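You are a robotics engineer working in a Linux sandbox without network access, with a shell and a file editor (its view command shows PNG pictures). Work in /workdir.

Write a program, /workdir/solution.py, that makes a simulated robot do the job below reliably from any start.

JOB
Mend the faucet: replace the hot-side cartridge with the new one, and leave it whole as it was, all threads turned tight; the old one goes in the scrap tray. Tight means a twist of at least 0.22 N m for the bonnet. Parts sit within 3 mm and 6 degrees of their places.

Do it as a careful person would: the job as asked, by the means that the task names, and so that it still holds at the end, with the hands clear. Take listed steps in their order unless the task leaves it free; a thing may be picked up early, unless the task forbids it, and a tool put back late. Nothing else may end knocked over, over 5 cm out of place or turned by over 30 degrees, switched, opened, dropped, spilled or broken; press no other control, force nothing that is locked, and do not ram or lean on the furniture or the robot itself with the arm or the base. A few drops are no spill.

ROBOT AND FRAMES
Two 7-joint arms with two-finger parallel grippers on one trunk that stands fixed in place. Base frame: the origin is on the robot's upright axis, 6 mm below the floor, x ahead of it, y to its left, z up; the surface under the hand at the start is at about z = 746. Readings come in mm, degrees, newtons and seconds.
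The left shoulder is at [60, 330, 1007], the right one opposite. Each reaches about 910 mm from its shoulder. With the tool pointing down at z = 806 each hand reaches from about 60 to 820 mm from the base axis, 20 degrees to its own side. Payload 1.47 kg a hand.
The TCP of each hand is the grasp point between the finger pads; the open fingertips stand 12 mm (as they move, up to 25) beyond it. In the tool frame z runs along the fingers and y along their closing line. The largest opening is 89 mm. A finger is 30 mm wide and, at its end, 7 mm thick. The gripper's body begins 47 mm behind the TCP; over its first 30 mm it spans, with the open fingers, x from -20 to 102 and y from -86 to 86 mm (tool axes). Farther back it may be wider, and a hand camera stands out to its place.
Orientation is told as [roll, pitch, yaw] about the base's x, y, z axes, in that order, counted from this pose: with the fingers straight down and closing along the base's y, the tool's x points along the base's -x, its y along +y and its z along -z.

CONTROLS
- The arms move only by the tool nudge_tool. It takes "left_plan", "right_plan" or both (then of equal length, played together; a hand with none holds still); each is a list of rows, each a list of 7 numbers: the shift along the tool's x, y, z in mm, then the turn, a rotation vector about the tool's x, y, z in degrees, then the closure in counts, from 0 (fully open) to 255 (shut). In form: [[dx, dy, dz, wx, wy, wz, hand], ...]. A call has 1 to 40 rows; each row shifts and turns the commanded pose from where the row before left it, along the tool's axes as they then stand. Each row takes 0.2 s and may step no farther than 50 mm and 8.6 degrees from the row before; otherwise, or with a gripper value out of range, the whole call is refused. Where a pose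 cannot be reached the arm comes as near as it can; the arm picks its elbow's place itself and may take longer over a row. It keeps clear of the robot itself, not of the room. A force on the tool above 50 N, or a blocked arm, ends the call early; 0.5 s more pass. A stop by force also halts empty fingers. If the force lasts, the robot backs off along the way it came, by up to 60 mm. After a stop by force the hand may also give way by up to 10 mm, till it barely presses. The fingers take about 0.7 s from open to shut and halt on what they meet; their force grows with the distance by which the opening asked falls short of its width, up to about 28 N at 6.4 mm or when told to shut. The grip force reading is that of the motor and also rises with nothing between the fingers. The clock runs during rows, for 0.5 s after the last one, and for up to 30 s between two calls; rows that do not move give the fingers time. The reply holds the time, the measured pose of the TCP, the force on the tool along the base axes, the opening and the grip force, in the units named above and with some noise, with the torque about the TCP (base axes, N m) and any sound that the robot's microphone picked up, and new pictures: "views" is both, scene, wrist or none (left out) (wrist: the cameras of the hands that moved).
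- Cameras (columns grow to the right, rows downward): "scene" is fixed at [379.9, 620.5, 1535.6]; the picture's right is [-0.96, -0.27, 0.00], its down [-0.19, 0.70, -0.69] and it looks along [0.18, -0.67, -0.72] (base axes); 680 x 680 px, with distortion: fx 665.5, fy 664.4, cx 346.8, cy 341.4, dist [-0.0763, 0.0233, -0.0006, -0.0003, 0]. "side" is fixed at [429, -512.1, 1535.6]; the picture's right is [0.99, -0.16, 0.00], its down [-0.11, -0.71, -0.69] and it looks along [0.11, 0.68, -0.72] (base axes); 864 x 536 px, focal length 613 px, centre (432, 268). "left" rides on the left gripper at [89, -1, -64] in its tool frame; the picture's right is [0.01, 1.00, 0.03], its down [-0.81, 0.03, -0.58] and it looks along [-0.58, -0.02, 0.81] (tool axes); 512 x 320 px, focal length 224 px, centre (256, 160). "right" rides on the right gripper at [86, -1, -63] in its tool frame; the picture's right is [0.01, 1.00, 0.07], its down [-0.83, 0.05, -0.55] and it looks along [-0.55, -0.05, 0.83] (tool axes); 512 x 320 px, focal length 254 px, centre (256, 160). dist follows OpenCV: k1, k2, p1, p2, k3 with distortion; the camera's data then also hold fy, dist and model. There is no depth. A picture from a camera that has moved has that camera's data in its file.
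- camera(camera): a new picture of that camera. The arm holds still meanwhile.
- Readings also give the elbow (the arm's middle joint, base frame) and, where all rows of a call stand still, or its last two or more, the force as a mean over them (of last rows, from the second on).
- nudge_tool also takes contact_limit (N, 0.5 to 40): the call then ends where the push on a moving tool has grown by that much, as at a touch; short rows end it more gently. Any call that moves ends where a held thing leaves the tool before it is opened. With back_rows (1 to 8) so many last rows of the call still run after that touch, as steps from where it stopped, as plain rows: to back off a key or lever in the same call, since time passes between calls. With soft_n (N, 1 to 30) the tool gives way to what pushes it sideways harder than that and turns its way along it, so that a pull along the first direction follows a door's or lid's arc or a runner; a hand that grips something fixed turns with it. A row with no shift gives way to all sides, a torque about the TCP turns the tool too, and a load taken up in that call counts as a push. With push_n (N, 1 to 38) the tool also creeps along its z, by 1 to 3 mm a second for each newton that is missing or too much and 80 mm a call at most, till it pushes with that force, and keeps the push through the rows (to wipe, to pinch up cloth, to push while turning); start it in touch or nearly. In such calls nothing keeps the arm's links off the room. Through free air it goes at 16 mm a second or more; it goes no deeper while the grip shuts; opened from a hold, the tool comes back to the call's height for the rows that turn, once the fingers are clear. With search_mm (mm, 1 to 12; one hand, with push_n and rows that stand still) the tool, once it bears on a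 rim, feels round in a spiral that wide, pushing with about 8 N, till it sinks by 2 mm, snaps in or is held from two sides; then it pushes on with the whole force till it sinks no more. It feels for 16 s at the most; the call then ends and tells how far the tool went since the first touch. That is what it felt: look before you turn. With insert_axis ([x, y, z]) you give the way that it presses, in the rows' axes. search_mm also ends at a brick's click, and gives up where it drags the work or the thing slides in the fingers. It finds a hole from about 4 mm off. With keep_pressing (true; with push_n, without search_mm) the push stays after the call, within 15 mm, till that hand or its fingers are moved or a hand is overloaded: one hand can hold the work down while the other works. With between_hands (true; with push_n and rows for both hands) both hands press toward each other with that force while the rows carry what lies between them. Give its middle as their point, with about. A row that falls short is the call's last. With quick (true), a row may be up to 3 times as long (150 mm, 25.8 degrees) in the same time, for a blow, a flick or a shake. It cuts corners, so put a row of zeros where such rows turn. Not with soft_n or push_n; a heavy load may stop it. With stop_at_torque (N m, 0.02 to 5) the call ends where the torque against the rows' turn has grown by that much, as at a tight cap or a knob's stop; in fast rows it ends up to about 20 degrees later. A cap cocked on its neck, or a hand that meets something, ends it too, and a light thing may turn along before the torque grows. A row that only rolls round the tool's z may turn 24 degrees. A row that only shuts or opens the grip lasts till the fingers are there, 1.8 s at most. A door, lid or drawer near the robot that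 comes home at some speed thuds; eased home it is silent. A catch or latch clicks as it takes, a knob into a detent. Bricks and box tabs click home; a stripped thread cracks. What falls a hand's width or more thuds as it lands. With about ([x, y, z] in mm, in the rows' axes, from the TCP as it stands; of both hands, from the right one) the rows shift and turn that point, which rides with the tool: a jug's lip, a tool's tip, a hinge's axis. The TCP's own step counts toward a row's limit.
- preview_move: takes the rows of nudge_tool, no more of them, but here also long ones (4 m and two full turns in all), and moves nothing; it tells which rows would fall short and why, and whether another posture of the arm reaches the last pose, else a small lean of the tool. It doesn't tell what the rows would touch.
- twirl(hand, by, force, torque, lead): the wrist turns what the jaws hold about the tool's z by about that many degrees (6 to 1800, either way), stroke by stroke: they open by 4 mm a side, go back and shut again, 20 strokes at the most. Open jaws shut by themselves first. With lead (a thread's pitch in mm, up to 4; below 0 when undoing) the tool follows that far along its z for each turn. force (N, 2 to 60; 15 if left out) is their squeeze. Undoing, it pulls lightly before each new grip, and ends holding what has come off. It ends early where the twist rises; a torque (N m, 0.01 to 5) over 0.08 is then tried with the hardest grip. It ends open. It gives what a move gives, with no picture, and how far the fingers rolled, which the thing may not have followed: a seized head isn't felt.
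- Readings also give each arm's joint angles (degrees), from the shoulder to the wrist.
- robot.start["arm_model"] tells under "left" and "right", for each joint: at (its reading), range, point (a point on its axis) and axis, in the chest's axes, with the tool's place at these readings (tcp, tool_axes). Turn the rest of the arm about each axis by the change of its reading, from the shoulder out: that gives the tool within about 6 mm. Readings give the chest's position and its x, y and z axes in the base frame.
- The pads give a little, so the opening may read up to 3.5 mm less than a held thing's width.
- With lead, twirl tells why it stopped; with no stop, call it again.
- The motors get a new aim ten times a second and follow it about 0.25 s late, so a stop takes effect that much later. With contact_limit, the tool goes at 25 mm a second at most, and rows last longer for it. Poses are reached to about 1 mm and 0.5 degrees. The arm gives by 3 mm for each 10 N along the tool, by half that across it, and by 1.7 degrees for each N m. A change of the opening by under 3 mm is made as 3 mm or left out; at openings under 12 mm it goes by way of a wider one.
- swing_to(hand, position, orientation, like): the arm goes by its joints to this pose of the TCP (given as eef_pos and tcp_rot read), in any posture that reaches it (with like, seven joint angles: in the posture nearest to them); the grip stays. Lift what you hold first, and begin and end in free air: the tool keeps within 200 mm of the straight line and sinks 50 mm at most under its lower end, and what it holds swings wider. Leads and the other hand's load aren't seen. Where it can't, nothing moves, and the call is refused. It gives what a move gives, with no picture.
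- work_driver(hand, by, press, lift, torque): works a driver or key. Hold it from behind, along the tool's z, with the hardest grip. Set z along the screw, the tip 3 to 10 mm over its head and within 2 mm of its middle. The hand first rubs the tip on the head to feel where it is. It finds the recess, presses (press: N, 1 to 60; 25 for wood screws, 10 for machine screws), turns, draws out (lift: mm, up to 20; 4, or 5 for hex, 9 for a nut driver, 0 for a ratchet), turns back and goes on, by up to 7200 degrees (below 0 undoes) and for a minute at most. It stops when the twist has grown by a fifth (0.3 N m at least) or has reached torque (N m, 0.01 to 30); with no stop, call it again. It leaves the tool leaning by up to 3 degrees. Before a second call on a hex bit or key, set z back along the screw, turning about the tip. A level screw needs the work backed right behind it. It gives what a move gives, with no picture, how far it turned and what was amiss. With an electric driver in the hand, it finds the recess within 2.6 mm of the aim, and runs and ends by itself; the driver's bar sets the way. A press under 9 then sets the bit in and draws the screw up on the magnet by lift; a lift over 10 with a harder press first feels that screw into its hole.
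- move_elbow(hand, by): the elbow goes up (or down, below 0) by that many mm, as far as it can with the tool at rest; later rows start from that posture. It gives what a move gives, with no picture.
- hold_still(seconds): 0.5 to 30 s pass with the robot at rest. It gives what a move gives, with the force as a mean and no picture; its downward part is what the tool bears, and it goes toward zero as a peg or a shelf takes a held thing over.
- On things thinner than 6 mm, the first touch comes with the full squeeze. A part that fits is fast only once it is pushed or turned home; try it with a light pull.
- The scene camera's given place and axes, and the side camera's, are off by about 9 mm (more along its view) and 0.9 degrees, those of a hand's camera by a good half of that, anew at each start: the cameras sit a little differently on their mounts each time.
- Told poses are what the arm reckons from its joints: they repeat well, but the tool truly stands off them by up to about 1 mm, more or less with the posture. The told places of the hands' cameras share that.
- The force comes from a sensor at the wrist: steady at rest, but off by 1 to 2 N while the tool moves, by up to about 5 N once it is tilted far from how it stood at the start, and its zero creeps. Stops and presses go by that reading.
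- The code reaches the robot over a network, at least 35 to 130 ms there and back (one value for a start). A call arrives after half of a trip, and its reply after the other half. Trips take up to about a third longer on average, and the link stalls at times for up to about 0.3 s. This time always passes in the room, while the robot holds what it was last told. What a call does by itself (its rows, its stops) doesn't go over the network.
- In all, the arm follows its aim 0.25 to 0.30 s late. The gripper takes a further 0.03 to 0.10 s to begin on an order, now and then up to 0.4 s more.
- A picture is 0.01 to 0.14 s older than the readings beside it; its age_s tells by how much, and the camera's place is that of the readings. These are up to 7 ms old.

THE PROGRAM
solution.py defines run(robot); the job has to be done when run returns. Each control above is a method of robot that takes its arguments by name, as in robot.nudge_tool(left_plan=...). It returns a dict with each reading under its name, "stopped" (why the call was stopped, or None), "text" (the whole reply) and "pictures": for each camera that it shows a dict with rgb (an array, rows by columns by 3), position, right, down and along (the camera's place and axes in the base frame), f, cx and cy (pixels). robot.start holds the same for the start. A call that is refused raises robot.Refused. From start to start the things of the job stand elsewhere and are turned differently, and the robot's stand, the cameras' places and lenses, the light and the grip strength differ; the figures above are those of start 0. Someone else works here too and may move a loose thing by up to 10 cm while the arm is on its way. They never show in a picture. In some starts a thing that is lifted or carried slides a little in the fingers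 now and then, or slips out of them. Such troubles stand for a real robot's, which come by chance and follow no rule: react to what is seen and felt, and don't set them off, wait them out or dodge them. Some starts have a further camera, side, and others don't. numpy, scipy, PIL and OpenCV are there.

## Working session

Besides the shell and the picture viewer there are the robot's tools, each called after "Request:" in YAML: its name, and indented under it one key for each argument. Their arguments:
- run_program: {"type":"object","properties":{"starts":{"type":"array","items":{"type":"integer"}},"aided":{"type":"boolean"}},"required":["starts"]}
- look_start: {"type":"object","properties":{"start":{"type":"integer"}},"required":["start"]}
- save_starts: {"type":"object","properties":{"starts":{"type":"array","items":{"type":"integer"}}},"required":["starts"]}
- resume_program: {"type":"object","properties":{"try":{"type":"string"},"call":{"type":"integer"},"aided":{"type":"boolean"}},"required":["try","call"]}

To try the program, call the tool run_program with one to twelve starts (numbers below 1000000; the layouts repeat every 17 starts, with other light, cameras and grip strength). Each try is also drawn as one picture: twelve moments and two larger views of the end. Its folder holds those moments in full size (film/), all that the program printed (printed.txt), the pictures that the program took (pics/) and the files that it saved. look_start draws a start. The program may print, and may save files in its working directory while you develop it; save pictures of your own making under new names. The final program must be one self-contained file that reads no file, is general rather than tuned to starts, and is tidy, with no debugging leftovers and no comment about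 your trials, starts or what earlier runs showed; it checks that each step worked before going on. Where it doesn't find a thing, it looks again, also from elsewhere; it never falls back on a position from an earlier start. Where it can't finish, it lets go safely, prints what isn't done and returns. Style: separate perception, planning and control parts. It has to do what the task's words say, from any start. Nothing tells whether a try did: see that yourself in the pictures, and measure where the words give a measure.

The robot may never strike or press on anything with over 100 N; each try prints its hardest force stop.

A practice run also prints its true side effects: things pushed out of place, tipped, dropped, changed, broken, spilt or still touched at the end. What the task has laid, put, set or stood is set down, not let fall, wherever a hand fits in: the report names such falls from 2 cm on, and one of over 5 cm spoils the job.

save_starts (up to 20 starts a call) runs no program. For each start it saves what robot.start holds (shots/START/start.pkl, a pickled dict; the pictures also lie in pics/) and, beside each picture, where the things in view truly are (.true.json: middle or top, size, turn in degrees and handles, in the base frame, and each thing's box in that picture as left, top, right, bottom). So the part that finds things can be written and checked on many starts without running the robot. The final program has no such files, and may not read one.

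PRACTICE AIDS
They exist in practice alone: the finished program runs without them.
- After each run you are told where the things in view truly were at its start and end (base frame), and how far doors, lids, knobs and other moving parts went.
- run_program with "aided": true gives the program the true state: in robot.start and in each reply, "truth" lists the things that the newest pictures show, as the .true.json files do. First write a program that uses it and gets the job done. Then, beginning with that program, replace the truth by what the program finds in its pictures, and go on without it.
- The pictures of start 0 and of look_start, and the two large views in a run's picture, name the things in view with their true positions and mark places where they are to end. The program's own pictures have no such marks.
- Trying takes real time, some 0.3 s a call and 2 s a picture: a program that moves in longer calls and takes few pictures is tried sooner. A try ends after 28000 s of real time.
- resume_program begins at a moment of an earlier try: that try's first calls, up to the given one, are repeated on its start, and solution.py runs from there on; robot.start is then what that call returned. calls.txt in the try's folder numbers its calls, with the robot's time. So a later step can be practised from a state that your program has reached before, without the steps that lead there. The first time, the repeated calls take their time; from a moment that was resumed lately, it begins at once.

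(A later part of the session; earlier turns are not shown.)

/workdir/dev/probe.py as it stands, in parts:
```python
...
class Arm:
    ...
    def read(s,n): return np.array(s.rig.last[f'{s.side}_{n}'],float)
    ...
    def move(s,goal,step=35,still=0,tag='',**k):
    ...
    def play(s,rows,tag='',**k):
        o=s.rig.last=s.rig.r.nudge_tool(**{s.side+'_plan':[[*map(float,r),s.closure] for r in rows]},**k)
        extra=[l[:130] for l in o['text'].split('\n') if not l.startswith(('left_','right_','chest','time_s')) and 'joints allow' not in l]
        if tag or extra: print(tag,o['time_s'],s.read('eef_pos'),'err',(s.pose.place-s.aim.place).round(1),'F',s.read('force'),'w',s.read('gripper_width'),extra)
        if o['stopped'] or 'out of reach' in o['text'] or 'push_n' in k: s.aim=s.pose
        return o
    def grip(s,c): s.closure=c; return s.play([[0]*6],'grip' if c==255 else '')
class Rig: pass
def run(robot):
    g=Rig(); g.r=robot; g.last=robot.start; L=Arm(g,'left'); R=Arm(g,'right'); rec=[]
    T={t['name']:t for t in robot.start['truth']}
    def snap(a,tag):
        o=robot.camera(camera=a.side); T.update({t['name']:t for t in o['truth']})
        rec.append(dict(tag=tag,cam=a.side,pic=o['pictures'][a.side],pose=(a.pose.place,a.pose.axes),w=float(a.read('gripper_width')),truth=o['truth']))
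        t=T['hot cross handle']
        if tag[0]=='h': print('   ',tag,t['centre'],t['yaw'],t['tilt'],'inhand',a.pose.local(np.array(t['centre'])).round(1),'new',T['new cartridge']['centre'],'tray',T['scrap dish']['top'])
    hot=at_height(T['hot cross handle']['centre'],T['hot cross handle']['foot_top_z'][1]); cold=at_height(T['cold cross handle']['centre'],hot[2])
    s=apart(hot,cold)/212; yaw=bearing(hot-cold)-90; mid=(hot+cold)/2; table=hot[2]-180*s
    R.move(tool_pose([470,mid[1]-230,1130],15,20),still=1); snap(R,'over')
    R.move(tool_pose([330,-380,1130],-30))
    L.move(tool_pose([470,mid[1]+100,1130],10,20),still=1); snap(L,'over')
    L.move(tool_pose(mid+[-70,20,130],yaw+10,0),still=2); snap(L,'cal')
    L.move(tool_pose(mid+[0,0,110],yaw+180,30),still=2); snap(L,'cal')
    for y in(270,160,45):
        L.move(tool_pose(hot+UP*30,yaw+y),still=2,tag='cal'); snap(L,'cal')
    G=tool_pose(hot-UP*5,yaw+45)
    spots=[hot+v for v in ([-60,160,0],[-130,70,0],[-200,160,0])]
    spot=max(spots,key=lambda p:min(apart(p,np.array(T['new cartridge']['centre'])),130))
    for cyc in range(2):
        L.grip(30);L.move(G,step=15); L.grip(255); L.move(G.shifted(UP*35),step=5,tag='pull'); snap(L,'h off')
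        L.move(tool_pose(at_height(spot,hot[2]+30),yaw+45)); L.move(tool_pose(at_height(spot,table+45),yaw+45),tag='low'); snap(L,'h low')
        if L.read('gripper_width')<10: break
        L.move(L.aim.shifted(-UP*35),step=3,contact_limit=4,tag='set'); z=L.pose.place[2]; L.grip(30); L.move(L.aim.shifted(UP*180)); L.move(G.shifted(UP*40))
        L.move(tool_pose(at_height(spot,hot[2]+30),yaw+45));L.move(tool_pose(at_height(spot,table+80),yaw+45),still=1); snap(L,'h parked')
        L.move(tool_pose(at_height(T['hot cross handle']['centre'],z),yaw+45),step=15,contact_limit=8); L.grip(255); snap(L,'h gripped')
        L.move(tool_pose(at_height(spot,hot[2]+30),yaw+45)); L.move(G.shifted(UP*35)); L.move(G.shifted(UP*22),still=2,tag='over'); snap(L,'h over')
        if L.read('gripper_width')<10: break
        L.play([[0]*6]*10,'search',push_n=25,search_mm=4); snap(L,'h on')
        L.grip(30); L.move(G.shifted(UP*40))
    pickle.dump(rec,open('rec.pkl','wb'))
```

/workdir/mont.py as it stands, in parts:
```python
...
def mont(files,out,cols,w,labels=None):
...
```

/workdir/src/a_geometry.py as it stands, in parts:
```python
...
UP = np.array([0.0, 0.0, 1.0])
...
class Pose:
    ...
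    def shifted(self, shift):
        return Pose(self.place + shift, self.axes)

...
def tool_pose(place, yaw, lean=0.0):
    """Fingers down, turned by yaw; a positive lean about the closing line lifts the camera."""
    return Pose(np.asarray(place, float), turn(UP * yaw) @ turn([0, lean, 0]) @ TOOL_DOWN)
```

Request:
run_program:
  starts: [1,2,3,4,5,6]
  aided: true

```text
start 1: the program ran to its end; ended at 124 s after 67 calls; force stops 0; side effects: none; picture: runs/008_start1/film.png
truly, at the start (base frame, mm): new cartridge middle [431.0, 109.0, 786.0], turned 169.0 degrees; bonnet middle [694.0, 169.0, 883.0], turned 53.0 degrees; hot cross handle middle [694.0, 169.0, 921.0], turned -94.0 degrees; bonnet middle [680.0, -51.0, 882.0], turned -94.0 degrees; cold cross handle middle [680.0, -51.0, 921.0], turned -94.0 degrees; scrap dish top [582.0, -165.0, 753.0], turned -79.0 degrees
truly, at the end (base frame, mm): new cartridge middle [431.0, 109.0, 786.0], turned 169.0 degrees; bonnet middle [694.0, 169.0, 883.0], turned 53.0 degrees; hot cross handle middle [694.0, 169.0, 921.0], turned -94.0 degrees; bonnet middle [680.0, -51.0, 882.0], turned -94.0 degrees; cold cross handle middle [680.0, -51.0, 921.0], turned -94.0 degrees; scrap dish top [582.0, -165.0, 753.0], turned -79.0 degrees; faucet leaflet middle [889.0, 44.0, 887.0], turned -92.0 degrees; scrap tray middle [582.0, -165.0, 760.0], turned -79.0 degrees
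35.0, 328.0, 764.0] -94.0 0 inhand [-0.1 -1.5 64.1] new [431.0, 109.0, 786.0] tray [582.0, -165.0, 753.0]
grip 52.5 [635.1 328.5 774.1] err [ 0.1  0.5 -0.2] F [ 0.2 -0.1  0.1] w 47.2 []
    h gripped [635.0, 328.0, 764.0] -94.0 0 inhand [ 0.4 -0.3 10.1] new [431.0, 109.0, 786.0] tray [582.0, -165.0, 753.0]
over 57.4 [694.1 169.1 953.4] err [0.1 0.1 0.4] F [ 0.4 -0.1 -1.1] w 47.2 []
    h over [694.0, 169.0, 944.0] -94.0 0 inhand [ 0.2 -0.   9.4] new [431.0, 109.0, 786.0] tray [582.0, -165.0, 753.0]
search 75.5 [694.3 168.9 932.3] err [  0.3  -0.1 -20.7] F [ 0.4 -0.2  0.7] w 47.2 ['the left tool went since the first touch: [-0.3, 0.0, -12.3]', 'stopped in row 10 (left hand): it sank and bears again, or is held from two sides; the commanded pose is now the measured one']
    h on [694.0, 169.0, 922.0] -94.0 0 inhand [ 0.2  0.3 10.3] new [431.0, 109.0, 786.0] tray [582.0, -165.0, 753.0]
grip 81.9 [694.7 168.9 930.7] err [ 0.7 -0.1 -0.3] F [ 0.1 -0.1 -0.4] w 47.2 []
pull 83.9 [694.9 169.5 965.4] err [ 0.9  0.5 -0.6] F [-0.1  0.1 -1.2] w 47.2 []
    h off [695.0, 169.0, 958.0] -93.0 0 inhand [ 0.2 -0.4  7.4] new [431.0, 109.0, 786.0] tray [582.0, -165.0, 753.0]
low 88.2 [635.7 328.2 794.2] err [ 1.7 -0.8  0.4] F [-0.1 -0.2 -0.9] w 47.2 []
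    h low [635.0, 328.0, 786.0] -93.0 0 inhand [0.7 0.3 8.2] new [431.0, 109.0, 786.0] tray [582.0, -165.0, 753.0]
set 90.8 [635.5 327.7 773.1] err [ 1.5 -1.3 14.3] F [0.1 0.3 0.1] w 47.2 ["stopped in row 9 (left hand): the force on the tool changed by as much as was asked; the commanded pose now lies on the row's line"]
    h parked [635.0, 328.0, 764.0] -93.0 0 inhand [ 0.  -3.4 64.6] new [431.0, 109.0, 786.0] tray [582.0, -165.0, 753.0]
grip 104.7 [634.2 328.8 773.5] err [-0.8  0.8  0.4] F [-0.5  0.1  2.4] w 47.2 []
    h gripped [634.0, 329.0, 764.0] -94.0 0 inhand [0.  0.3 9.5] new [431.0, 109.0, 786.0] tray [582.0, -165.0, 753.0]
over 109.7 [693.  170.  952.6] err [-1.   1.  -0.4] F [ 0.  -0.1 -1.3] w 47.2 []
    h over [693.0, 170.0, 943.0] -94.0 0 inhand [0.  0.  9.6] new [431.0, 109.0, 786.0] tray [582.0, -165.0, 753.0]
search 121.1 [694.7 168.8 930.5] err [  0.7  -0.2 -22.5] F [ 0.4 -1.   0. ] w 47.2 ['the left tool went since the first touch: [0.5, -0.3, -1.3]', 'heard: snap', 'stopped in row 10 (left hand): it sank and bears again, or is held from two sides; the commanded pose is now the measured one']
    h on [694.0, 169.0, 921.0] -94.0 0 inhand [0.4 0.7 9.5] new [431.0, 109.0, 786.0] tray [582.0, -165.0, 753.0]

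start 2: the program ran to its end; ended at 110 s after 67 calls; force stops 0; side effects: none; picture: runs/008_start2/film.png
truly, at the start (base frame, mm): new cartridge middle [724.0, -32.0, 763.0], turned -143.0 degrees; bonnet middle [658.0, 94.0, 848.0], turned 126.0 degrees; hot cross handle middle [658.0, 94.0, 881.0], turned -92.0 degrees; bonnet middle [652.0, -98.0, 847.0], turned -92.0 degrees; cold cross handle middle [652.0, -98.0, 881.0], turned -92.0 degrees; scrap dish top [548.0, -210.0, 735.0], turned -73.0 degrees; scrap tray middle [548.0, -210.0, 742.0], turned -73.0 degrees
truly, at the end (base frame, mm): new cartridge middle [724.0, -32.0, 763.0], turned -143.0 degrees; bonnet middle [658.0, 94.0, 848.0], turned 127.0 degrees; hot cross handle middle [658.0, 94.0, 882.0], turned -92.0 degrees; bonnet middle [652.0, -98.0, 847.0], turned -92.0 degrees; cold cross handle middle [652.0, -98.0, 881.0], turned -92.0 degrees; scrap dish top [548.0, -210.0, 735.0], turned -73.0 degrees; faucet leaflet middle [879.0, -109.0, 854.0], turned -90.0 degrees; scrap tray middle [548.0, -210.0, 742.0], turned -73.0 degrees
 745.0] -92.0 0 inhand [-2.4 -0.2 66.2] new [724.0, -32.0, 763.0] tray [548.0, -210.0, 735.0]
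grip 51.9 [600.5 254.8 757.5] err [ 0.5 -0.2  0. ] F [-0.3  0.   0.5] w 43.7 []
    h gripped [600.0, 255.0, 745.0] -91.0 0 inhand [ 0.2  0.5 12.5] new [724.0, -32.0, 763.0] tray [548.0, -210.0, 735.0]
over 57.2 [658.6  93.  909.2] err [ 0.6 -1.  -1.8] F [-0.1  0.2 -0.6] w 43.7 []
    h over [658.0, 94.0, 897.0] -91.0 0 inhand [-0.2  1.1 12.2] new [724.0, -32.0, 763.0] tray [548.0, -210.0, 735.0]
search 66.4 [658.3  92.8 892.7] err [  0.3  -1.2 -18.3] F [-1.8 -0.3  2.2] w 43.7 ['the left tool went since the first touch: [-0.4, -0.4, -2.2]', 'heard: snap', 'stopped in row 10 (left hand): it sank and bears again, or is held from two sides; the commanded pose is now the measured one']
    h on [658.0, 94.0, 881.0] -91.0 0 inhand [-0.1  1.1 11.7] new [724.0, -32.0, 763.0] tray [548.0, -210.0, 735.0]
grip 72.4 [659.3  94.1 888.6] err [ 1.3  0.1 -0.4] F [ 3.5 -1.3  0.3] w 43.7 []
pull 74.4 [658.8  94.6 923.3] err [ 0.8  0.6 -0.7] F [ 0.  -0.1 -0.7] w 43.7 ['heard: pop']
    h off [657.0, 94.0, 916.0] -91.0 0 inhand [1.7 0.8 7.3] new [724.0, -32.0, 763.0] tray [548.0, -210.0, 735.0]
low 77.8 [598.9 253.7 774.5] err [ 0.9 -0.3 -1.4] F [-0.2  0.1 -0.5] w 43.7 []
    h low [597.0, 253.0, 767.0] -91.0 0 inhand [1.8 0.8 7.5] new [724.0, -32.0, 763.0] tray [548.0, -210.0, 735.0]
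set 80.2 [599.7 253.4 754.8] err [ 1.7 -0.6 13.9] F [0.1 0.2 0.6] w 43.7 ["stopped in row 9 (left hand): the force on the tool changed by as much as was asked; the commanded pose now lies on the row's line"]
    h parked [599.0, 254.0, 745.0] -91.0 0 inhand [-1.2 -1.1 65.6] new [724.0, -32.0, 763.0] tray [548.0, -210.0, 735.0]
grip 93.1 [598.6 253.7 754.7] err [-0.4 -0.3 -0.1] F [0.2 0.3 0.6] w 43.7 []
    h gripped [598.0, 255.0, 745.0] -92.0 1 inhand [-0.5  1.3  9.7] new [724.0, -32.0, 763.0] tray [548.0, -210.0, 735.0]
over 99.0 [657.1  94.4 911.2] err [-0.9  0.4  0.2] F [ 0.   0.2 -0.5] w 43.7 []
    h over [659.0, 96.0, 902.0] -92.0 1 inhand [-2.5 -0.2  9.2] new [724.0, -32.0, 763.0] tray [548.0, -210.0, 735.0]
search 108.0 [657.3  92.2 891.9] err [ -0.7  -1.8 -19.1] F [-0.4 -0.3  1.8] w 43.7 ['the left tool went since the first touch: [-0.3, -0.4, -0.2]', 'stopped in row 10 (left hand): it sank and bears again, or is held from two sides; the commanded pose is now the measured one']
    h on [658.0, 94.0, 882.0] -92.0 0 inhand [-1.5  0.8  9.9] new [724.0, -32.0, 763.0] tray [548.0, -210.0, 735.0]

start 3: the program ran to its end; ended at 46 s after 24 calls; force stops 0; side effects: none; picture: runs/008_start3/film.png
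truly, at the start (base frame, mm): new cartridge middle [520.0, 213.0, 767.0], turned -90.0 degrees; bonnet middle [634.0, 159.0, 858.0], turned -13.0 degrees; hot cross handle middle [634.0, 159.0, 894.0], turned -90.0 degrees; bonnet middle [633.0, -47.0, 857.0], turned -90.0 degrees; cold cross handle middle [633.0, -47.0, 894.0], turned -90.0 degrees; scrap dish top [551.0, -177.0, 736.0], turned -76.0 degrees
truly, at the end (base frame, mm): new cartridge middle [520.0, 213.0, 767.0], turned -90.0 degrees; bonnet middle [634.0, 159.0, 858.0], turned -19.0 degrees; hot cross handle middle [632.0, 161.0, 899.0], turned -121.0 degrees; bonnet middle [633.0, -47.0, 857.0], turned -90.0 degrees; cold cross handle middle [633.0, -47.0, 894.0], turned -90.0 degrees; scrap dish top [551.0, -177.0, 736.0], turned -76.0 degrees; faucet leaflet middle [822.0, 148.0, 858.0], turned -87.0 degrees; dark slat middle [548.0, -374.0, 739.0], turned -171.0 degrees
cal 27.1 [633.1 158.7 938.2] err [-0.9 -0.3  0.2] F [ 0.  -0.2  0.1] w 88.8 []
cal 31.4 [633.4 158.9 938.8] err [-0.6 -0.1  0.8] F [-0.1 -0.1  0. ] w 88.8 []
cal 35.7 [632.8 158.8 938.7] err [-1.2 -0.2  0.7] F [-0.1  0.2  0. ] w 88.8 []
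grip 40.0 [633.2 158.5 903.9] err [-0.8 -0.5  0.9] F [0.1 0.  0.1] w 46.8 []
pull 42.0 [630.4 160.1 919.6] err [ -3.6   1.1 -18.4] F [  5.8  -1.8 -24.7] w 46.3 ['heard: pop']
    h off [633.0, 161.0, 898.0] -94.0 9 inhand [-2.5 -1.7 21.6] new [520.0, 213.0, 767.0] tray [551.0, -177.0, 736.0]
 43.5 [565.3 213.6 938.7] err [ 131.3 -105.4    0.7] F [-0.1 -0.3  0.2] w 0.0 ['stopped in row 3 (left hand): the held thing left the tool; the commanded pose is now the measured one']
low 45.5 [433.8 319.1 778. ] err [-0.2  0.1 -0.1] F [ 0.   0.1 -0.1] w 0.0 []
    h low [632.0, 161.0, 899.0] -121.0 10 inhand [ -29.2 -252.3 -120. ] new [520.0, 213.0, 767.0] tray [551.0, -177.0, 736.0]

start 4: the program ran to its end; ended at 95 s after 63 calls; force stops 3, the hardest at 79 N; side effects: tap handle hot is still touched; picture: runs/008_start4/film.png
truly, at the start (base frame, mm): new cartridge middle [447.0, 185.0, 780.0], turned -120.0 degrees; bonnet middle [678.0, 170.0, 871.0], turned -84.0 degrees; hot cross handle middle [678.0, 170.0, 908.0], turned -84.0 degrees; bonnet middle [699.0, -37.0, 871.0], turned -84.0 degrees; cold cross handle middle [699.0, -37.0, 908.0], turned -84.0 degrees; scrap dish top [610.0, -200.0, 749.0], turned -88.0 degrees; scrap tray middle [610.0, -200.0, 756.0], turned -88.0 degrees
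truly, at the end (base frame, mm): new cartridge middle [447.0, 185.0, 780.0], turned -120.0 degrees; bonnet middle [678.0, 170.0, 871.0], turned -83.0 degrees; hot cross handle middle [681.0, 166.0, 917.0], turned -58.0 degrees; bonnet middle [699.0, -37.0, 871.0], turned -84.0 degrees; cold cross handle middle [699.0, -37.0, 908.0], turned -84.0 degrees; scrap dish top [610.0, -200.0, 749.0], turned -88.0 degrees; faucet leaflet middle [942.0, 114.0, 886.0], turned -85.0 degrees
sed its limit at 79 N (the readings are from after the stop); the commanded']
low 73.0 [676.8 191.2 931.7] err [  58.8 -138.8  141.4] F [ 3.8 -2.5 -0.6] w 41.6 ['stops so far: 2, the hardest at 79 N', 'stopped in row 3 (left hand): the force on the tool passed its limit at 56 N (the readings are from after the stop); the commanded']
    h low [674.0, 172.0, 917.0] -59.0 19 inhand [16.3 -9.1 15.6] new [447.0, 185.0, 780.0] tray [610.0, -200.0, 749.0]
set 74.3 [676.8 191.  931.9] err [ 0.  -0.2 35.2] F [ 2.5 -1.  -0.4] w 41.6 ['stops so far: 2, the hardest at 79 N', "stopped in row 3 (left hand): the force on the tool changed by as much as was asked; the commanded pose now lies on the row's line"]
 75.5 [675.4 193.1 931.6] err [-1.4  2.1 -0.3] F [ 0.  -0.1  0. ] w 78.4 ['stops so far: 2, the hardest at 79 N']
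 77.3 [ 676.3  191.8 1110.9] err [-0.5  0.8 -1. ] F [ 0.1 -0.3 -0.1] w 78.4 ['stops so far: 2, the hardest at 79 N']
 79.0 [676.6 172.4 956.5] err [-1.4  2.4 -0.5] F [-0.2 -0.1  0.2] w 78.4 ['stops so far: 2, the hardest at 79 N']
 80.6 [616.4 331.4 952.8] err [-1.6  1.4  0.8] F [-0.2 -0.5  0.1] w 78.4 ['stops so far: 2, the hardest at 79 N']
 82.2 [616.1 332.2 825.4] err [-1.9  2.2  0.1] F [ 0.  -0.2 -0.2] w 78.4 ['stops so far: 2, the hardest at 79 N']
    h parked [674.0, 172.0, 917.0] -59.0 19 inhand [  87.9 -145.6  -92.1] new [447.0, 185.0, 780.0] tray [610.0, -200.0, 749.0]
 89.0 [656.2 223.8 900.4] err [-17.8  51.8 -31.5] F [0.5 1.5 1.8] w 78.4 ['stops so far: 2, the hardest at 79 N', "stopped in row 11 (left hand): the force on the tool changed by as much as was asked; the commanded pose now lies on the row's lin"]
grip 90.4 [655.4 222.4 898.8] err [-0.8 -1.4 -1.6] F [-0.1 -0.1  0.1] w 0.0 ['stops so far: 2, the hardest at 79 N']
    h gripped [675.0, 166.0, 917.0] -64.0 22 inhand [ 31.4 -50.7 -18.4] new [447.0, 185.0, 780.0] tray [610.0, -200.0, 749.0]
 91.9 [617.6 328.6 948.8] err [-0.4 -1.4 -3.2] F [ 0.  -0.4 -0.1] w 0.0 ['stops so far: 2, the hardest at 79 N']
 93.6 [670.2 198.3 957.3] err [-7.8 28.3  5.3] F [-30.6  34.1  15.9] w 0.0 ['stops so far: 2, the hardest at 79 N']
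over 94.5 [670.3 197.5 957.5] err [-7.7 27.5 18.5] F [-4.3  1.9  3. ] w 0.8 ['stops so far: 3, the hardest at 79 N', 'stopped in row 2 (left hand): the force on the tool passed its limit at 61 N (the readings are from after the stop); the commanded']
    h over [681.0, 166.0, 917.0] -58.0 26 inhand [ 17.9 -30.1  39. ] new [447.0, 185.0, 780.0] tray [610.0, -200.0, 749.0]

start 5: the program ran to its end; ended at 104 s after 67 calls; force stops 0; side effects: none; picture: runs/008_start5/film.png
truly, at the start (base frame, mm): new cartridge middle [685.0, 258.0, 784.0], turned -17.0 degrees; bonnet middle [704.0, 165.0, 875.0], turned -90.0 degrees; hot cross handle middle [704.0, 165.0, 912.0], turned -90.0 degrees; bonnet middle [703.0, -43.0, 875.0], turned -90.0 degrees; cold cross handle middle [703.0, -43.0, 912.0], turned -90.0 degrees; scrap dish top [597.0, -191.0, 754.0], turned -76.0 degrees; scrap tray middle [597.0, -191.0, 761.0], turned -76.0 degrees
truly, at the end (base frame, mm): new cartridge middle [685.0, 258.0, 784.0], turned -17.0 degrees; bonnet middle [704.0, 165.0, 875.0], turned -90.0 degrees; hot cross handle middle [704.0, 165.0, 913.0], turned -90.0 degrees; bonnet middle [703.0, -43.0, 875.0], turned -90.0 degrees; cold cross handle middle [703.0, -43.0, 912.0], turned -90.0 degrees; scrap dish top [597.0, -191.0, 754.0], turned -76.0 degrees; faucet leaflet middle [907.0, 100.0, 883.0], turned -73.0 degrees; scrap tray middle [597.0, -191.0, 761.0], turned -76.0 degrees
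  h parked [504.0, 326.0, 764.0] -90.0 0 inhand [-1.2  1.4 65. ] new [685.0, 258.0, 784.0] tray [597.0, -191.0, 754.0]
grip 52.0 [504.6 325.2 773.7] err [ 0.6 -0.8  0.3] F [-0.2  0.   0. ] w 45.9 []
    h gripped [504.0, 326.0, 764.0] -90.0 0 inhand [-0.1  1.   9.7] new [685.0, 258.0, 784.0] tray [597.0, -191.0, 754.0]
over 58.1 [703.8 164.5 945.1] err [-0.2 -0.5  2.1] F [-2.5  0.4  2. ] w 46.2 []
    h over [704.0, 165.0, 924.0] -90.0 3 inhand [-0.6  0.2 21.1] new [685.0, 258.0, 784.0] tray [597.0, -191.0, 754.0]
search 61.8 [703.4 164.5 934.4] err [-0.6 -0.5 -8.6] F [ 0.9 -0.6  0.3] w 46.2 ['the left tool went since the first touch: [-0.5, 0.0, -10.4]', 'stopped in row 10 (left hand): it sank and bears again, or is held from two sides; the commanded pose is now the measured one']
    h on [704.0, 165.0, 914.0] -90.0 4 inhand [-0.7 -0.  20.4] new [685.0, 258.0, 784.0] tray [597.0, -191.0, 754.0]
grip 68.6 [704.9 164.9 920.2] err [ 0.9 -0.1 -0.8] F [0.1 0.  0. ] w 47.4 []
pull 70.6 [705.4 165.1 955. ] err [ 1.4  0.1 -1. ] F [ 0.2  0.  -1.1] w 47.4 []
    h off [705.0, 165.0, 947.0] -90.0 7 inhand [0.4 0.2 8. ] new [685.0, 258.0, 784.0] tray [597.0, -191.0, 754.0]
low 75.4 [505.8 324.7 792.3] err [ 1.8 -0.3 -2.1] F [-0.2  0.  -0.9] w 47.4 []
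    h low [505.0, 325.0, 784.0] -90.0 8 inhand [0.4 0.8 8.3] new [685.0, 258.0, 784.0] tray [597.0, -191.0, 754.0]
set 77.8 [505.5 324.  773.7] err [ 1.5 -1.  14.3] F [-0.3 -0.1  0.2] w 47.4 ["stopped in row 9 (left hand): the force on the tool changed by as much as was asked; the commanded pose now lies on the row's line"]
    h parked [507.0, 325.0, 764.0] -91.0 0 inhand [-2.5 -2.4 64.6] new [685.0, 258.0, 784.0] tray [597.0, -191.0, 754.0]
grip 92.2 [506.8 324.8 773.6] err [-0.2 -0.2 -0.1] F [-0.4 -0.2 -0.1] w 45.9 []
    h gripped [506.0, 325.0, 764.0] -90.0 0 inhand [0.4 0.7 9.6] new [685.0, 258.0, 784.0] tray [597.0, -191.0, 754.0]
over 97.4 [703.2 165.1 943.1] err [-0.8  0.1  0.1] F [-0.1 -0.3 -1.1] w 45.9 []
    h over [703.0, 166.0, 934.0] -90.0 0 inhand [-0.5  0.8  9.1] new [685.0, 258.0, 784.0] tray [597.0, -191.0, 754.0]
search 101.6 [704.5 164.2 922.7] err [  0.5  -0.8 -20.3] F [ 0.8 -0.6  0.2] w 45.9 ['the left tool went since the first touch: [0.8, -0.5, -11.1]', 'stopped in row 10 (left hand): it sank and bears again, or is held from two sides; the commanded pose is now the measured one']
    h on [704.0, 165.0, 913.0] -90.0 0 inhand [-0.3  0.9  9.7] new [685.0, 258.0, 784.0] tray [597.0, -191.0, 754.0]

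start 6: the program ran to its end; ended at 45 s after 24 calls; force stops 0; side effects: none; picture: runs/008_start6/film.png
truly, at the start (base frame, mm): new cartridge middle [613.0, 298.0, 776.0], turned 53.0 degrees; bonnet middle [677.0, 47.0, 871.0], turned 77.0 degrees; hot cross handle middle [677.0, 47.0, 908.0], turned -96.0 degrees; bonnet middle [654.0, -165.0, 870.0], turned -96.0 degrees; cold cross handle middle [654.0, -165.0, 908.0], turned -96.0 degrees; scrap dish top [528.0, -118.0, 745.0], turned -105.0 degrees; dark slat middle [495.0, -726.0, 748.0], turned 176.0 degrees; dark slat middle [527.0, -677.0, 748.0], turned 174.0 degrees; dark slat middle [532.0, -631.0, 748.0], turned 174.0 degrees; dark slat middle [537.0, -586.0, 748.0], turned 174.0 degrees; slatted base middle [534.0, -880.0, 799.0], turned -96.0 degrees; acorn cap middle [648.0, -713.0, 751.0], turned 115.0 degrees; acorn cap middle [629.0, -555.0, 751.0], turned 39.0 degrees; dark slat middle [587.0, -496.0, 748.0], turned -153.0 degrees; acorn cap middle [716.0, -662.0, 751.0], turned 96.0 degrees
truly, at the end (base frame, mm): new cartridge middle [613.0, 298.0, 776.0], turned 53.0 degrees; bonnet middle [677.0, 47.0, 871.0], turned 80.0 degrees; hot cross handle middle [676.0, 46.0, 911.0], turned -100.0 degrees; bonnet middle [654.0, -165.0, 870.0], turned -96.0 degrees; cold cross handle middle [654.0, -165.0, 908.0], turned -96.0 degrees; scrap dish top [528.0, -118.0, 745.0], turned -105.0 degrees; scrap tray middle [528.0, -118.0, 751.0], turned -105.0 degrees; faucet leaflet middle [867.0, -38.0, 879.0], turned -101.0 degrees
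 8.7 [ 464.4 -371.9 1108.8] err [ -5.6 -82.9 -21.2] F [-0.6 -0.5 -0.1] w 88.8 ['heard: snap']
cal 27.8 [677.6  48.3 951.9] err [ 0.6  1.3 -0.1] F [ 0.4 -0.1  0. ] w 88.8 []
cal 31.9 [678.1  47.8 952. ] err [1.1 0.8 0. ] F [ 0.2 -0.2  0.2] w 88.8 []
cal 36.1 [678.2  47.6 952.7] err [1.2 0.6 0.7] F [ 0.2 -0.1 -0.2] w 88.8 []
grip 40.1 [677.7  47.4 917. ] err [0.7 0.4 0. ] F [-0.4  0.3  0.1] w 48.4 ['heard: pop']
pull 42.1 [676.7  47.2 937.8] err [ -0.3   0.2 -14.2] F [  2.2  -3.7 -25.1] w 48.8 []
    h off [675.0, 46.0, 911.0] -96.0 8 inhand [ 1.7 -0.3 26.8] new [613.0, 298.0, 776.0] tray [528.0, -118.0, 745.0]
 43.5 [619.8  79.8 952.6] err [ 72.8 -37.2   0.6] F [ 0.  -0.2  0.1] w 0.0 ['stopped in row 3 (left hand): the held thing left the tool; the commanded pose is now the measured one']
low 45.3 [546.2 116.7 785.7] err [-0.8 -0.3 -0.2] F [-0.3 -0.1  0.1] w 0.0 []
    h low [676.0, 46.0, 911.0] -100.0 6 inhand [ -56.8 -136.7 -125. ] new [613.0, 298.0, 776.0] tray [528.0, -118.0, 745.0]
```

```bash
cd /workdir && grep -v "^cal" runs/008_start4/printed.txt | sed 's/ new .*//' | cut -c1-210| head -16; cat runs/008_start6/calls.txt | sed -n 15,21p | tr '\n' ';'
python3 - <<'E'
s=open('dev/probe.py').read()
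open('dev/arm0.py','w').write(s[:s.index('def run(')].replace("'F',s.read('force'),","'rot',s.read('tcp_rot'),'F',s.read('force'),'M',s.read('moment'),").replace("s.read('gripper_width'),extra)","s.read('gripper_width'),extra,[(t['centre'],t['yaw'],t['tilt']) for t in o.get('truth',[]) if t['name'] in WATCH])")+"WATCH=['hot cross handle','hot-side cartridge']\n")
E
cat > dev/e6.py <<'E'
def run(robot):
    g=Rig(); g.r=robot; g.last=robot.start; L=Arm(g,'left'); L.closure=30
    L.play([[0]*6],'pre',views='wrist'); L.grip(255)
    for i in range(12): L.play([[0,0,-2.5,0,0,0]],'pull',**({'views':'wrist'} if i in(0,5,11) else {}))
    print(' '*1500)
E
cat src/a_geometry.py dev/arm0.py dev/e6.py > solution.py
```

```text
 1.8 [ 470.2 -163.8 1129.6] err [ 0.2 -0.3 -0.4] F [0.  0.1 0.6] w 88.8 ['heard: snap']
grip 31.0 [677.8 170.6 917. ] err [-0.2  0.6  0. ] F [-0.3  0.2  0. ] w 46.8 []
pull 33.1 [677.9 170.2 952.4] err [-0.1  0.2  0.4] F [ 0.  -0.1 -0.9] w 46.0 ['heard: pop']
    h off [678.0, 170.0, 943.0] -84.0 1 inhand [ 0.1 -0.2  9.4]
low 36.4 [618.  330.3 790.2] err [ 0.   0.3 -0.1] F [-0.1 -0.2 -0.6] w 46.0 []
    h low [618.0, 330.0, 780.0] -84.0 1 inhand [ 0.3 -0.2 10.2]
set 39.1 [618.2 331.  769. ] err [ 0.2  1.  13.7] F [-0.2  0.1  0.1] w 46.0 ["stopped in row 10 (left hand): the force on the tool changed by as much as was asked; the commanded pose now lies on the row's lin"]
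    h parked [618.0, 330.0, 760.0] -84.0 0 inhand [ 0.2  0.2 66.3]
grip 53.3 [618.1 329.5 769.4] err [ 0.1 -0.5  0.4] F [-0.1  0.   0.2] w 47.2 []
    h gripped [619.0, 330.0, 760.0] -83.0 0 inhand [-1.  -0.4  9.4]
over 58.0 [678.5 169.7 939. ] err [ 0.5 -0.3  0. ] F [-0.2  0.1 -1. ] w 47.2 []
    h over [679.0, 170.0, 929.0] -83.0 0 inhand [-0.5 -0.2 10. ]
search 62.3 [675.4 168.  919.7] err [ -2.6  -2.  -19.3] F [ 0.6  0.  -0.2] w 47.2 ['the left tool went since the first touch: [-2.6, -1.6, -12.0]', 'stopped in row 10 (left hand): it sank and bears again, or is
    h on [676.0, 169.0, 914.0] -84.0 10 inhand [-1.3  0.2  5.7]
grip 68.6 [678.2 170.6 916.9] err [ 0.2  0.6 -0.1] F [0.  0.1 0. ] w 46.8 []
pull 70.6 [675.9 168.7 933.9] err [ -2.1  -1.3 -18.1] F [  4.9  -2.  -23. ] w 47.2 []
15 36.1 s nudge_tool;16 36.1 s camera;17 37.1 s nudge_tool;18 38.3 s nudge_tool;19 40.1 s nudge_tool;20 42.1 s nudge_tool;21 42.1 s camera;
```

Request:
resume_program:
  try: "008_start6"
  call: 17
  aided: true

```text
start 6: the program ran to its end; ended at 49 s after 14 calls; force stops 0; side effects: none; picture: runs/009_start6/film.png
truly, at the start (base frame, mm): new cartridge middle [613.0, 298.0, 776.0], turned 53.0 degrees; bonnet middle [677.0, 47.0, 871.0], turned 77.0 degrees; hot cross handle middle [677.0, 47.0, 908.0], turned -96.0 degrees; bonnet middle [654.0, -165.0, 870.0], turned -96.0 degrees; cold cross handle middle [654.0, -165.0, 908.0], turned -96.0 degrees; scrap dish top [528.0, -118.0, 745.0], turned -105.0 degrees; dark slat middle [495.0, -726.0, 748.0], turned 176.0 degrees; dark slat middle [527.0, -677.0, 748.0], turned 174.0 degrees; dark slat middle [532.0, -631.0, 748.0], turned 174.0 degrees; dark slat middle [537.0, -586.0,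 748.0], turned 174.0 degrees; slatted base middle [534.0, -880.0, 799.0], turned -96.0 degrees; acorn cap middle [648.0, -713.0, 751.0], turned 115.0 degrees; acorn cap middle [629.0, -555.0, 751.0], turned 39.0 degrees; dark slat middle [587.0, -496.0, 748.0], turned -153.0 degrees; acorn cap middle [716.0, -662.0, 751.0], turned 96.0 degrees
truly, at the end (base frame, mm): new cartridge middle [613.0, 298.0, 776.0], turned 53.0 degrees; bonnet middle [677.0, 47.0, 871.0], turned 77.0 degrees; hot cross handle middle [677.0, 47.0, 908.0], turned -96.0 degrees; bonnet middle [654.0, -165.0, 870.0], turned -96.0 degrees; cold cross handle middle [654.0, -165.0, 908.0], turned -96.0 degrees; scrap dish top [528.0, -118.0, 745.0], turned -105.0 degrees; faucet leaflet middle [867.0, -38.0, 879.0], turned -101.0 degrees; scrap tray middle [528.0, -118.0, 751.0], turned -105.0 degrees
  0.  -0.1] M [0.   0.01 0.  ] w 0.0 [] [([677.0, 47.0, 908.0], -96.0, 0)]
pull 44.9 [678.   47.4 969.3] err [ 0.  -0.1 16.8] rot [ 0.   0.1 38.9] F [ 0.  -0.3  0. ] M [0.05 0.01 0.  ] w 0.0 [] [([677.0, 47.0, 908.0], -96.0, 0)]
pull 45.6 [677.8  47.3 972.6] err [-0.2 -0.2 20.1] rot [ 0.   0.1 38.9] F [ 0.2 -0.1  0. ] M [0.02 0.04 0.  ] w 0.0 [] [([677.0, 47.0, 908.0], -96.0, 0)]
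pull 46.4 [677.8  47.4 974.4] err [-0.2 -0.1 21.9] rot [ 0.   0.1 38.9] F [0.3 0.  0.1] M [-0.01  0.05  0.  ] w 0.0 [] [([677.0, 47.0, 908.0], -96.0, 0)]
pull 47.2 [677.9  47.5 976.5] err [-0.1  0.  24. ] rot [ 0.   0.1 38.9] F [ 0.3 -0.2 -0.2] M [0.03 0.05 0.01] w 0.0 [] [([677.0, 47.0, 908.0], -96.0, 0)]
pull 48.0 [677.7  47.5 979.4] err [-0.3  0.  26.9] rot [ 0.   0.1 38.9] F [0.1 0.  0. ] M [-0.01  0.01  0.  ] w 0.0 [] [([677.0, 47.0, 908.0], -96.0, 0)]
pull 48.8 [677.9  47.2 981.8] err [-0.1 -0.3 29.3] rot [ 0.   0.1 38.9] F [ 0.4 -0.2 -0.1] M [0.02 0.05 0.  ] w 0.0 [] [([677.0, 47.0, 908.0], -96.0, 0)]
```

```bash
cd /workdir && d=$(ls -d runs/*|tail -1); echo $d; cat $d/printed.txt | cut -c1-260; ls $d/pics | grep png | tr '\n' ' '
```

```text
runs/009_start6
pre 37.9 [678.   47.5 952.5] err [0. 0. 0.] rot [ 0.   0.1 38.9] F [ 0.3 -0.1 -0.3] M [0.02 0.04 0.01] w 78.0 [] [([677.0, 47.0, 908.0], -96.0, 0)]
grip 39.3 [678.   47.5 952.5] err [0. 0. 0.] rot [ 0.   0.1 38.9] F [ 0.1  0.  -0.3] M [0.   0.02 0.  ] w 0.0 [] [([677.0, 47.0, 908.0], -96.0, 0)]
pull 40.1 [678.   47.7 954.7] err [0.  0.2 2.2] rot [ 0.   0.1 38.9] F [0.5 0.  0. ] M [0.   0.08 0.  ] w 0.0 [] [([677.0, 47.0, 908.0], -96.0, 0)]
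pull 40.9 [678.   47.4 957.1] err [ 0.  -0.1  4.6] rot [-0.1  0.1 38.9] F [ 0.3  0.  -0.1] M [0.   0.05 0.  ] w 0.0 [] [([677.0, 47.0, 908.0], -96.0, 0)]
pull 41.7 [677.9  47.2 959.3] err [-0.1 -0.3  6.8] rot [ 0.   0.1 38.9] F [ 0.5  0.  -0.3] M [0.   0.07 0.  ] w 0.0 [] [([677.0, 47.0, 908.0], -96.0, 0)]
pull 42.5 [678.1  47.3 961.6] err [ 0.1 -0.2  9.1] rot [ 0.   0.1 38.9] F [ 0.3 -0.1 -0.2] M [0.01 0.04 0.  ] w 0.0 [] [([677.0, 47.0, 908.0], -96.0, 0)]
pull 43.3 [677.9  47.3 964.8] err [-0.1 -0.2 12.3] rot [ 0.   0.1 38.9] F [ 0.2 -0.3  0. ] M [0.05 0.04 0.  ] w 0.0 [] [([677.0, 47.0, 908.0], -96.0, 0)]
pull 44.1 [678.   47.2 967.1] err [ 0.  -0.3 14.6] rot [-0.1  0.1 38.9] F [ 0.1  0.  -0.1] M [0.   0.01 0.  ] w 0.0 [] [([677.0, 47.0, 908.0], -96.0, 0)]
pull 44.9 [678.   47.4 969.3] err [ 0.  -0.1 16.8] rot [ 0.   0.1 38.9] F [ 0.  -0.3  0. ] M [0.05 0.01 0.  ] w 0.0 [] [([677.0, 47.0, 908.0], -96.0, 0)]
pull 45.6 [677.8  47.3 972.6] err [-0.2 -0.2 20.1] rot [ 0.   0.1 38.9] F [ 0.2 -0.1  0. ] M [0.02 0.04 0.  ] w 0.0 [] [([677.0, 47.0, 908.0], -96.0, 0)]
pull 46.4 [677.8  47.4 974.4] err [-0.2 -0.1 21.9] rot [ 0.   0.1 38.9] F [0.3 0.  0.1] M [-0.01  0.05  0.  ] w 0.0 [] [([677.0, 47.0, 908.0], -96.0, 0)]
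pull 47.2 [677.9  47.5 976.5] err [-0.1  0.  24. ] rot [ 0.   0.1 38.9] F [ 0.3 -0.2 -0.2] M [0.03 0.05 0.01] w 0.0 [] [([677.0, 47.0, 908.0], -96.0, 0)]
pull 48.0 [677.7  47.5 979.4] err [-0.3  0.  26.9] rot [ 0.   0.1 38.9] F [0.1 0.  0. ] M [-0.01  0.01  0.  ] w 0.0 [] [([677.0, 47.0, 908.0], -96.0, 0)]
pull 48.8 [677.9  47.2 981.8] err [-0.1 -0.3 29.3] rot [ 0.   0.1 38.9] F [ 0.4 -0.2 -0.1] M [0.02 0.05 0.  ] w 0.0 [] [([677.0, 47.0, 908.0], -96.0, 0)]
                                                                                                                                                                                                                                                                    
024_left.png 026_left.png 032_left.png 039_left.png 
```

Request:
resume_program:
  try: "008_start6"
  call: 18
  aided: true

```text
start 6: the program ran to its end; ended at 50 s after 14 calls; force stops 0; side effects: tap handle hot is still touched; picture: runs/010_start6/film.png
truly, at the start (base frame, mm): new cartridge middle [613.0, 298.0, 776.0], turned 53.0 degrees; bonnet middle [677.0, 47.0, 871.0], turned 77.0 degrees; hot cross handle middle [677.0, 47.0, 908.0], turned -96.0 degrees; bonnet middle [654.0, -165.0, 870.0], turned -96.0 degrees; cold cross handle middle [654.0, -165.0, 908.0], turned -96.0 degrees; scrap dish top [528.0, -118.0, 745.0], turned -105.0 degrees; dark slat middle [495.0, -726.0, 748.0], turned 176.0 degrees; dark slat middle [527.0, -677.0, 748.0], turned 174.0 degrees; dark slat middle [532.0, -631.0, 748.0], turned 174.0 degrees; dark slat middle [537.0, -586.0, 748.0], turned 174.0 degrees; slatted base middle [534.0, -880.0, 799.0], turned -96.0 degrees; acorn cap middle [648.0, -713.0, 751.0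], turned 115.0 degrees; acorn cap middle [629.0, -555.0, 751.0], turned 39.0 degrees; dark slat middle [587.0, -496.0, 748.0], turned -153.0 degrees; acorn cap middle [716.0, -662.0, 751.0], turned 96.0 degrees
truly, at the end (base frame, mm): new cartridge middle [613.0, 298.0, 776.0], turned 53.0 degrees; bonnet middle [677.0, 47.0, 871.0], turned 77.0 degrees; hot cross handle middle [675.0, 46.0, 911.0], turned -95.0 degrees; bonnet middle [654.0, -165.0, 870.0], turned -96.0 degrees; cold cross handle middle [654.0, -165.0, 908.0], turned -96.0 degrees; scrap dish top [528.0, -118.0, 745.0], turned -105.0 degrees; faucet leaflet middle [867.0, -38.0, 879.0], turned -101.0 degrees; scrap tray middle [528.0, -118.0, 751.0], turned -105.0 degrees
[676.0, 46.0, 911.0], -96.0, 7)]
pull 46.4 [676.8  46.6 923.3] err [-1.2 -0.8  6.5] rot [ 0.4  1.  38.9] F [ -0.2  -3.  -21.2] M [-0.13  0.24 -0.01] w 48.4 [] [([676.0, 46.0, 911.0], -96.0, 7)]
pull 47.2 [676.7  46.6 925. ] err [-1.3 -0.8  8.2] rot [ 0.4  1.  38.9] F [  0.6  -3.2 -21.9] M [-0.14  0.26 -0.02] w 48.4 [] [([676.0, 46.0, 911.0], -96.0, 8)]
pull 48.0 [676.9  46.8 927.1] err [-1.1 -0.6 10.3] rot [ 0.4  1.  38.9] F [  0.6  -3.  -21.8] M [-0.16  0.26 -0.02] w 48.8 [] [([676.0, 46.0, 911.0], -96.0, 8)]
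pull 48.8 [677.   47.  935.4] err [-1.  -0.4 18.6] rot [ 0.3  1.  38.8] F [  0.6  -2.9 -21.3] M [-0.18  0.28 -0.04] w 48.8 [] [([676.0, 46.0, 911.0], -95.0, 8)]
pull 49.6 [676.9  47.  937.4] err [-1.1 -0.4 20.6] rot [ 0.4  1.  38.9] F [  0.9  -2.7 -24.1] M [-0.18  0.25 -0.02] w 48.8 [] [([675.0, 46.0, 911.0], -95.0, 9)]
pull 50.4 [677.2  47.2 938. ] err [-0.8 -0.2 21.2] rot [ 0.6  1.1 39. ] F [ -0.7  -2.6 -24.8] M [-0.22  0.28 -0.01] w 48.8 [] [([675.0, 46.0, 911.0], -95.0, 8)]
```

```bash
cd /workdir && d=$(ls -d runs/*|tail -1); echo $d; head -9 $d/printed.txt | cut -c1-260; python3 - $d <<'E'
import sys,glob,cv2,mont
f=sorted(glob.glob(sys.argv[1]+'/pics/*left.png'))[-4:]
mont.mont([cv2.imread(x)[130:290,170:340] for x in f],'my/m.png',4,400)
E
```

```text
runs/010_start6
pre 39.1 [678.1  47.7 916.9] err [0.1 0.3 0.1] rot [ 0.   0.1 38.9] F [ 0.4 -0.1  0.1] M [0.01 0.06 0.01] w 78.0 [] [([677.0, 47.0, 908.0], -96.0, 0)]
grip 40.9 [678.1  47.6 917.1] err [0.1 0.2 0.3] rot [ 0.   0.1 38.9] F [ 0.3 -0.1  0.1] M [0.02 0.04 0.01] w 48.4 [] [([677.0, 47.0, 908.0], -96.0, 0)]
pull 41.7 [678.1  47.6 917.1] err [0.1 0.2 0.3] rot [ 0.   0.2 38.9] F [ 0.6 -0.3 -3.7] M [-0.02  0.03  0.  ] w 48.4 [] [([677.0, 47.0, 908.0], -96.0, 0)]
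pull 42.5 [678.2  47.6 917.2] err [0.2 0.2 0.4] rot [ 0.   0.4 38.9] F [  0.8  -0.5 -10.6] M [-0.12  0.09  0.  ] w 48.4 [] [([677.0, 47.0, 908.0], -96.0, 0)]
pull 43.3 [677.2  46.9 921.6] err [-0.8 -0.5  4.8] rot [ 0.   0.4 38.9] F [-2.4 -0.9 -9.3] M [-0.05  0.11  0.  ] w 48.4 ['heard: pop'] [([676.0, 46.0, 910.0], -96.0, 5)]
pull 44.0 [677.2  46.9 921.7] err [-0.8 -0.5  4.9] rot [ 0.   0.5 38.9] F [ -2.   -1.6 -12.5] M [-0.07  0.12  0.  ] w 48.4 [] [([676.0, 46.0, 910.0], -96.0, 6)]
pull 44.8 [677.2  46.4 922.4] err [-0.8 -1.   5.6] rot [ 0.1  0.6 38.9] F [ -1.9  -2.1 -15.9] M [-0.11  0.12  0.  ] w 48.4 [] [([676.0, 46.0, 911.0], -96.0, 7)]
pull 45.6 [677.2  46.4 922.6] err [-0.8 -1.   5.8] rot [ 0.1  0.8 38.9] F [ -1.9  -2.4 -18. ] M [-0.16  0.15  0.01] w 48.4 [] [([676.0, 46.0, 911.0], -96.0, 7)]
pull 46.4 [676.8  46.6 923.3] err [-1.2 -0.8  6.5] rot [ 0.4  1.  38.9] F [ -0.2  -3.  -21.2] M [-0.13  0.24 -0.01] w 48.4 [] [([676.0, 46.0, 911.0], -96.0, 7)]
```

View /workdir/my/m.png

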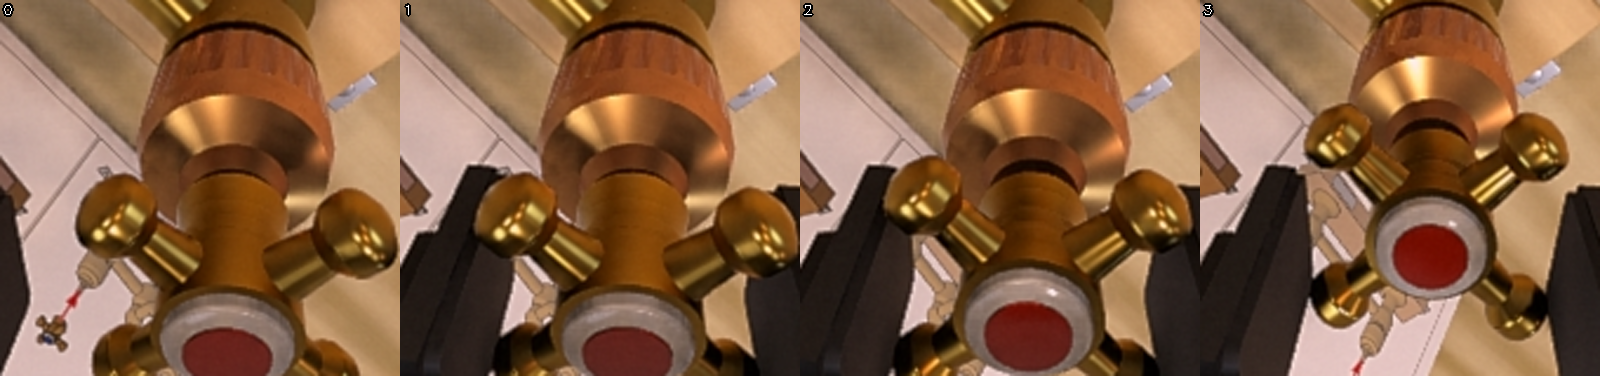

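```bash
cd /workdir && python3 - <<'E'
s=open('dev/probe.py').read()
r=s[s.index('def run('):]
r=r.replace("def run(robot):","import sys\ndef run(robot):\n    sys.stdout=open('log.txt','w',buffering=1)")
r=r.replace("yaw+45","yaw+90").replace("(270,160,45)","(300,190,90)").replace("G=tool_pose(hot-UP*5,","G=tool_pose(hot-UP*8,").replace("table+45","table+50").replace("-UP*35),step=3","-UP*40),step=3")
r=r.replace("""        L.play([[0]*6]*10,'search',push_n=25,search_mm=4); snap(L,'h on')
        L.grip(30); L.move(G.shifted(UP*40))""","""        L.move(G.shifted(-UP*3),step=3,contact_limit=5,tag='on'); snap(L,'h on')
        L.grip(30); L.move(G.shifted(UP*45)); L.grip(255); L.move(G.shifted(UP*25),step=3,contact_limit=3,tag='touch')
        for f in(12,20,28,37):
            if 'snap' in L.play([[0]*6]*8,f'press{f}',push_n=f)['text']: break
        L.move(G.shifted(UP*45),tag='end')""").replace("UP*22","UP*28")
open('dev/probe2.py','w').write(r)
E
sed -i "s/'rot',s.read('tcp_rot'),//; s/l\[:130\]/l[:75]/" dev/arm0.py
cat src/a_geometry.py dev/arm0.py dev/probe2.py > solution.py
```

```text
(no output)
```

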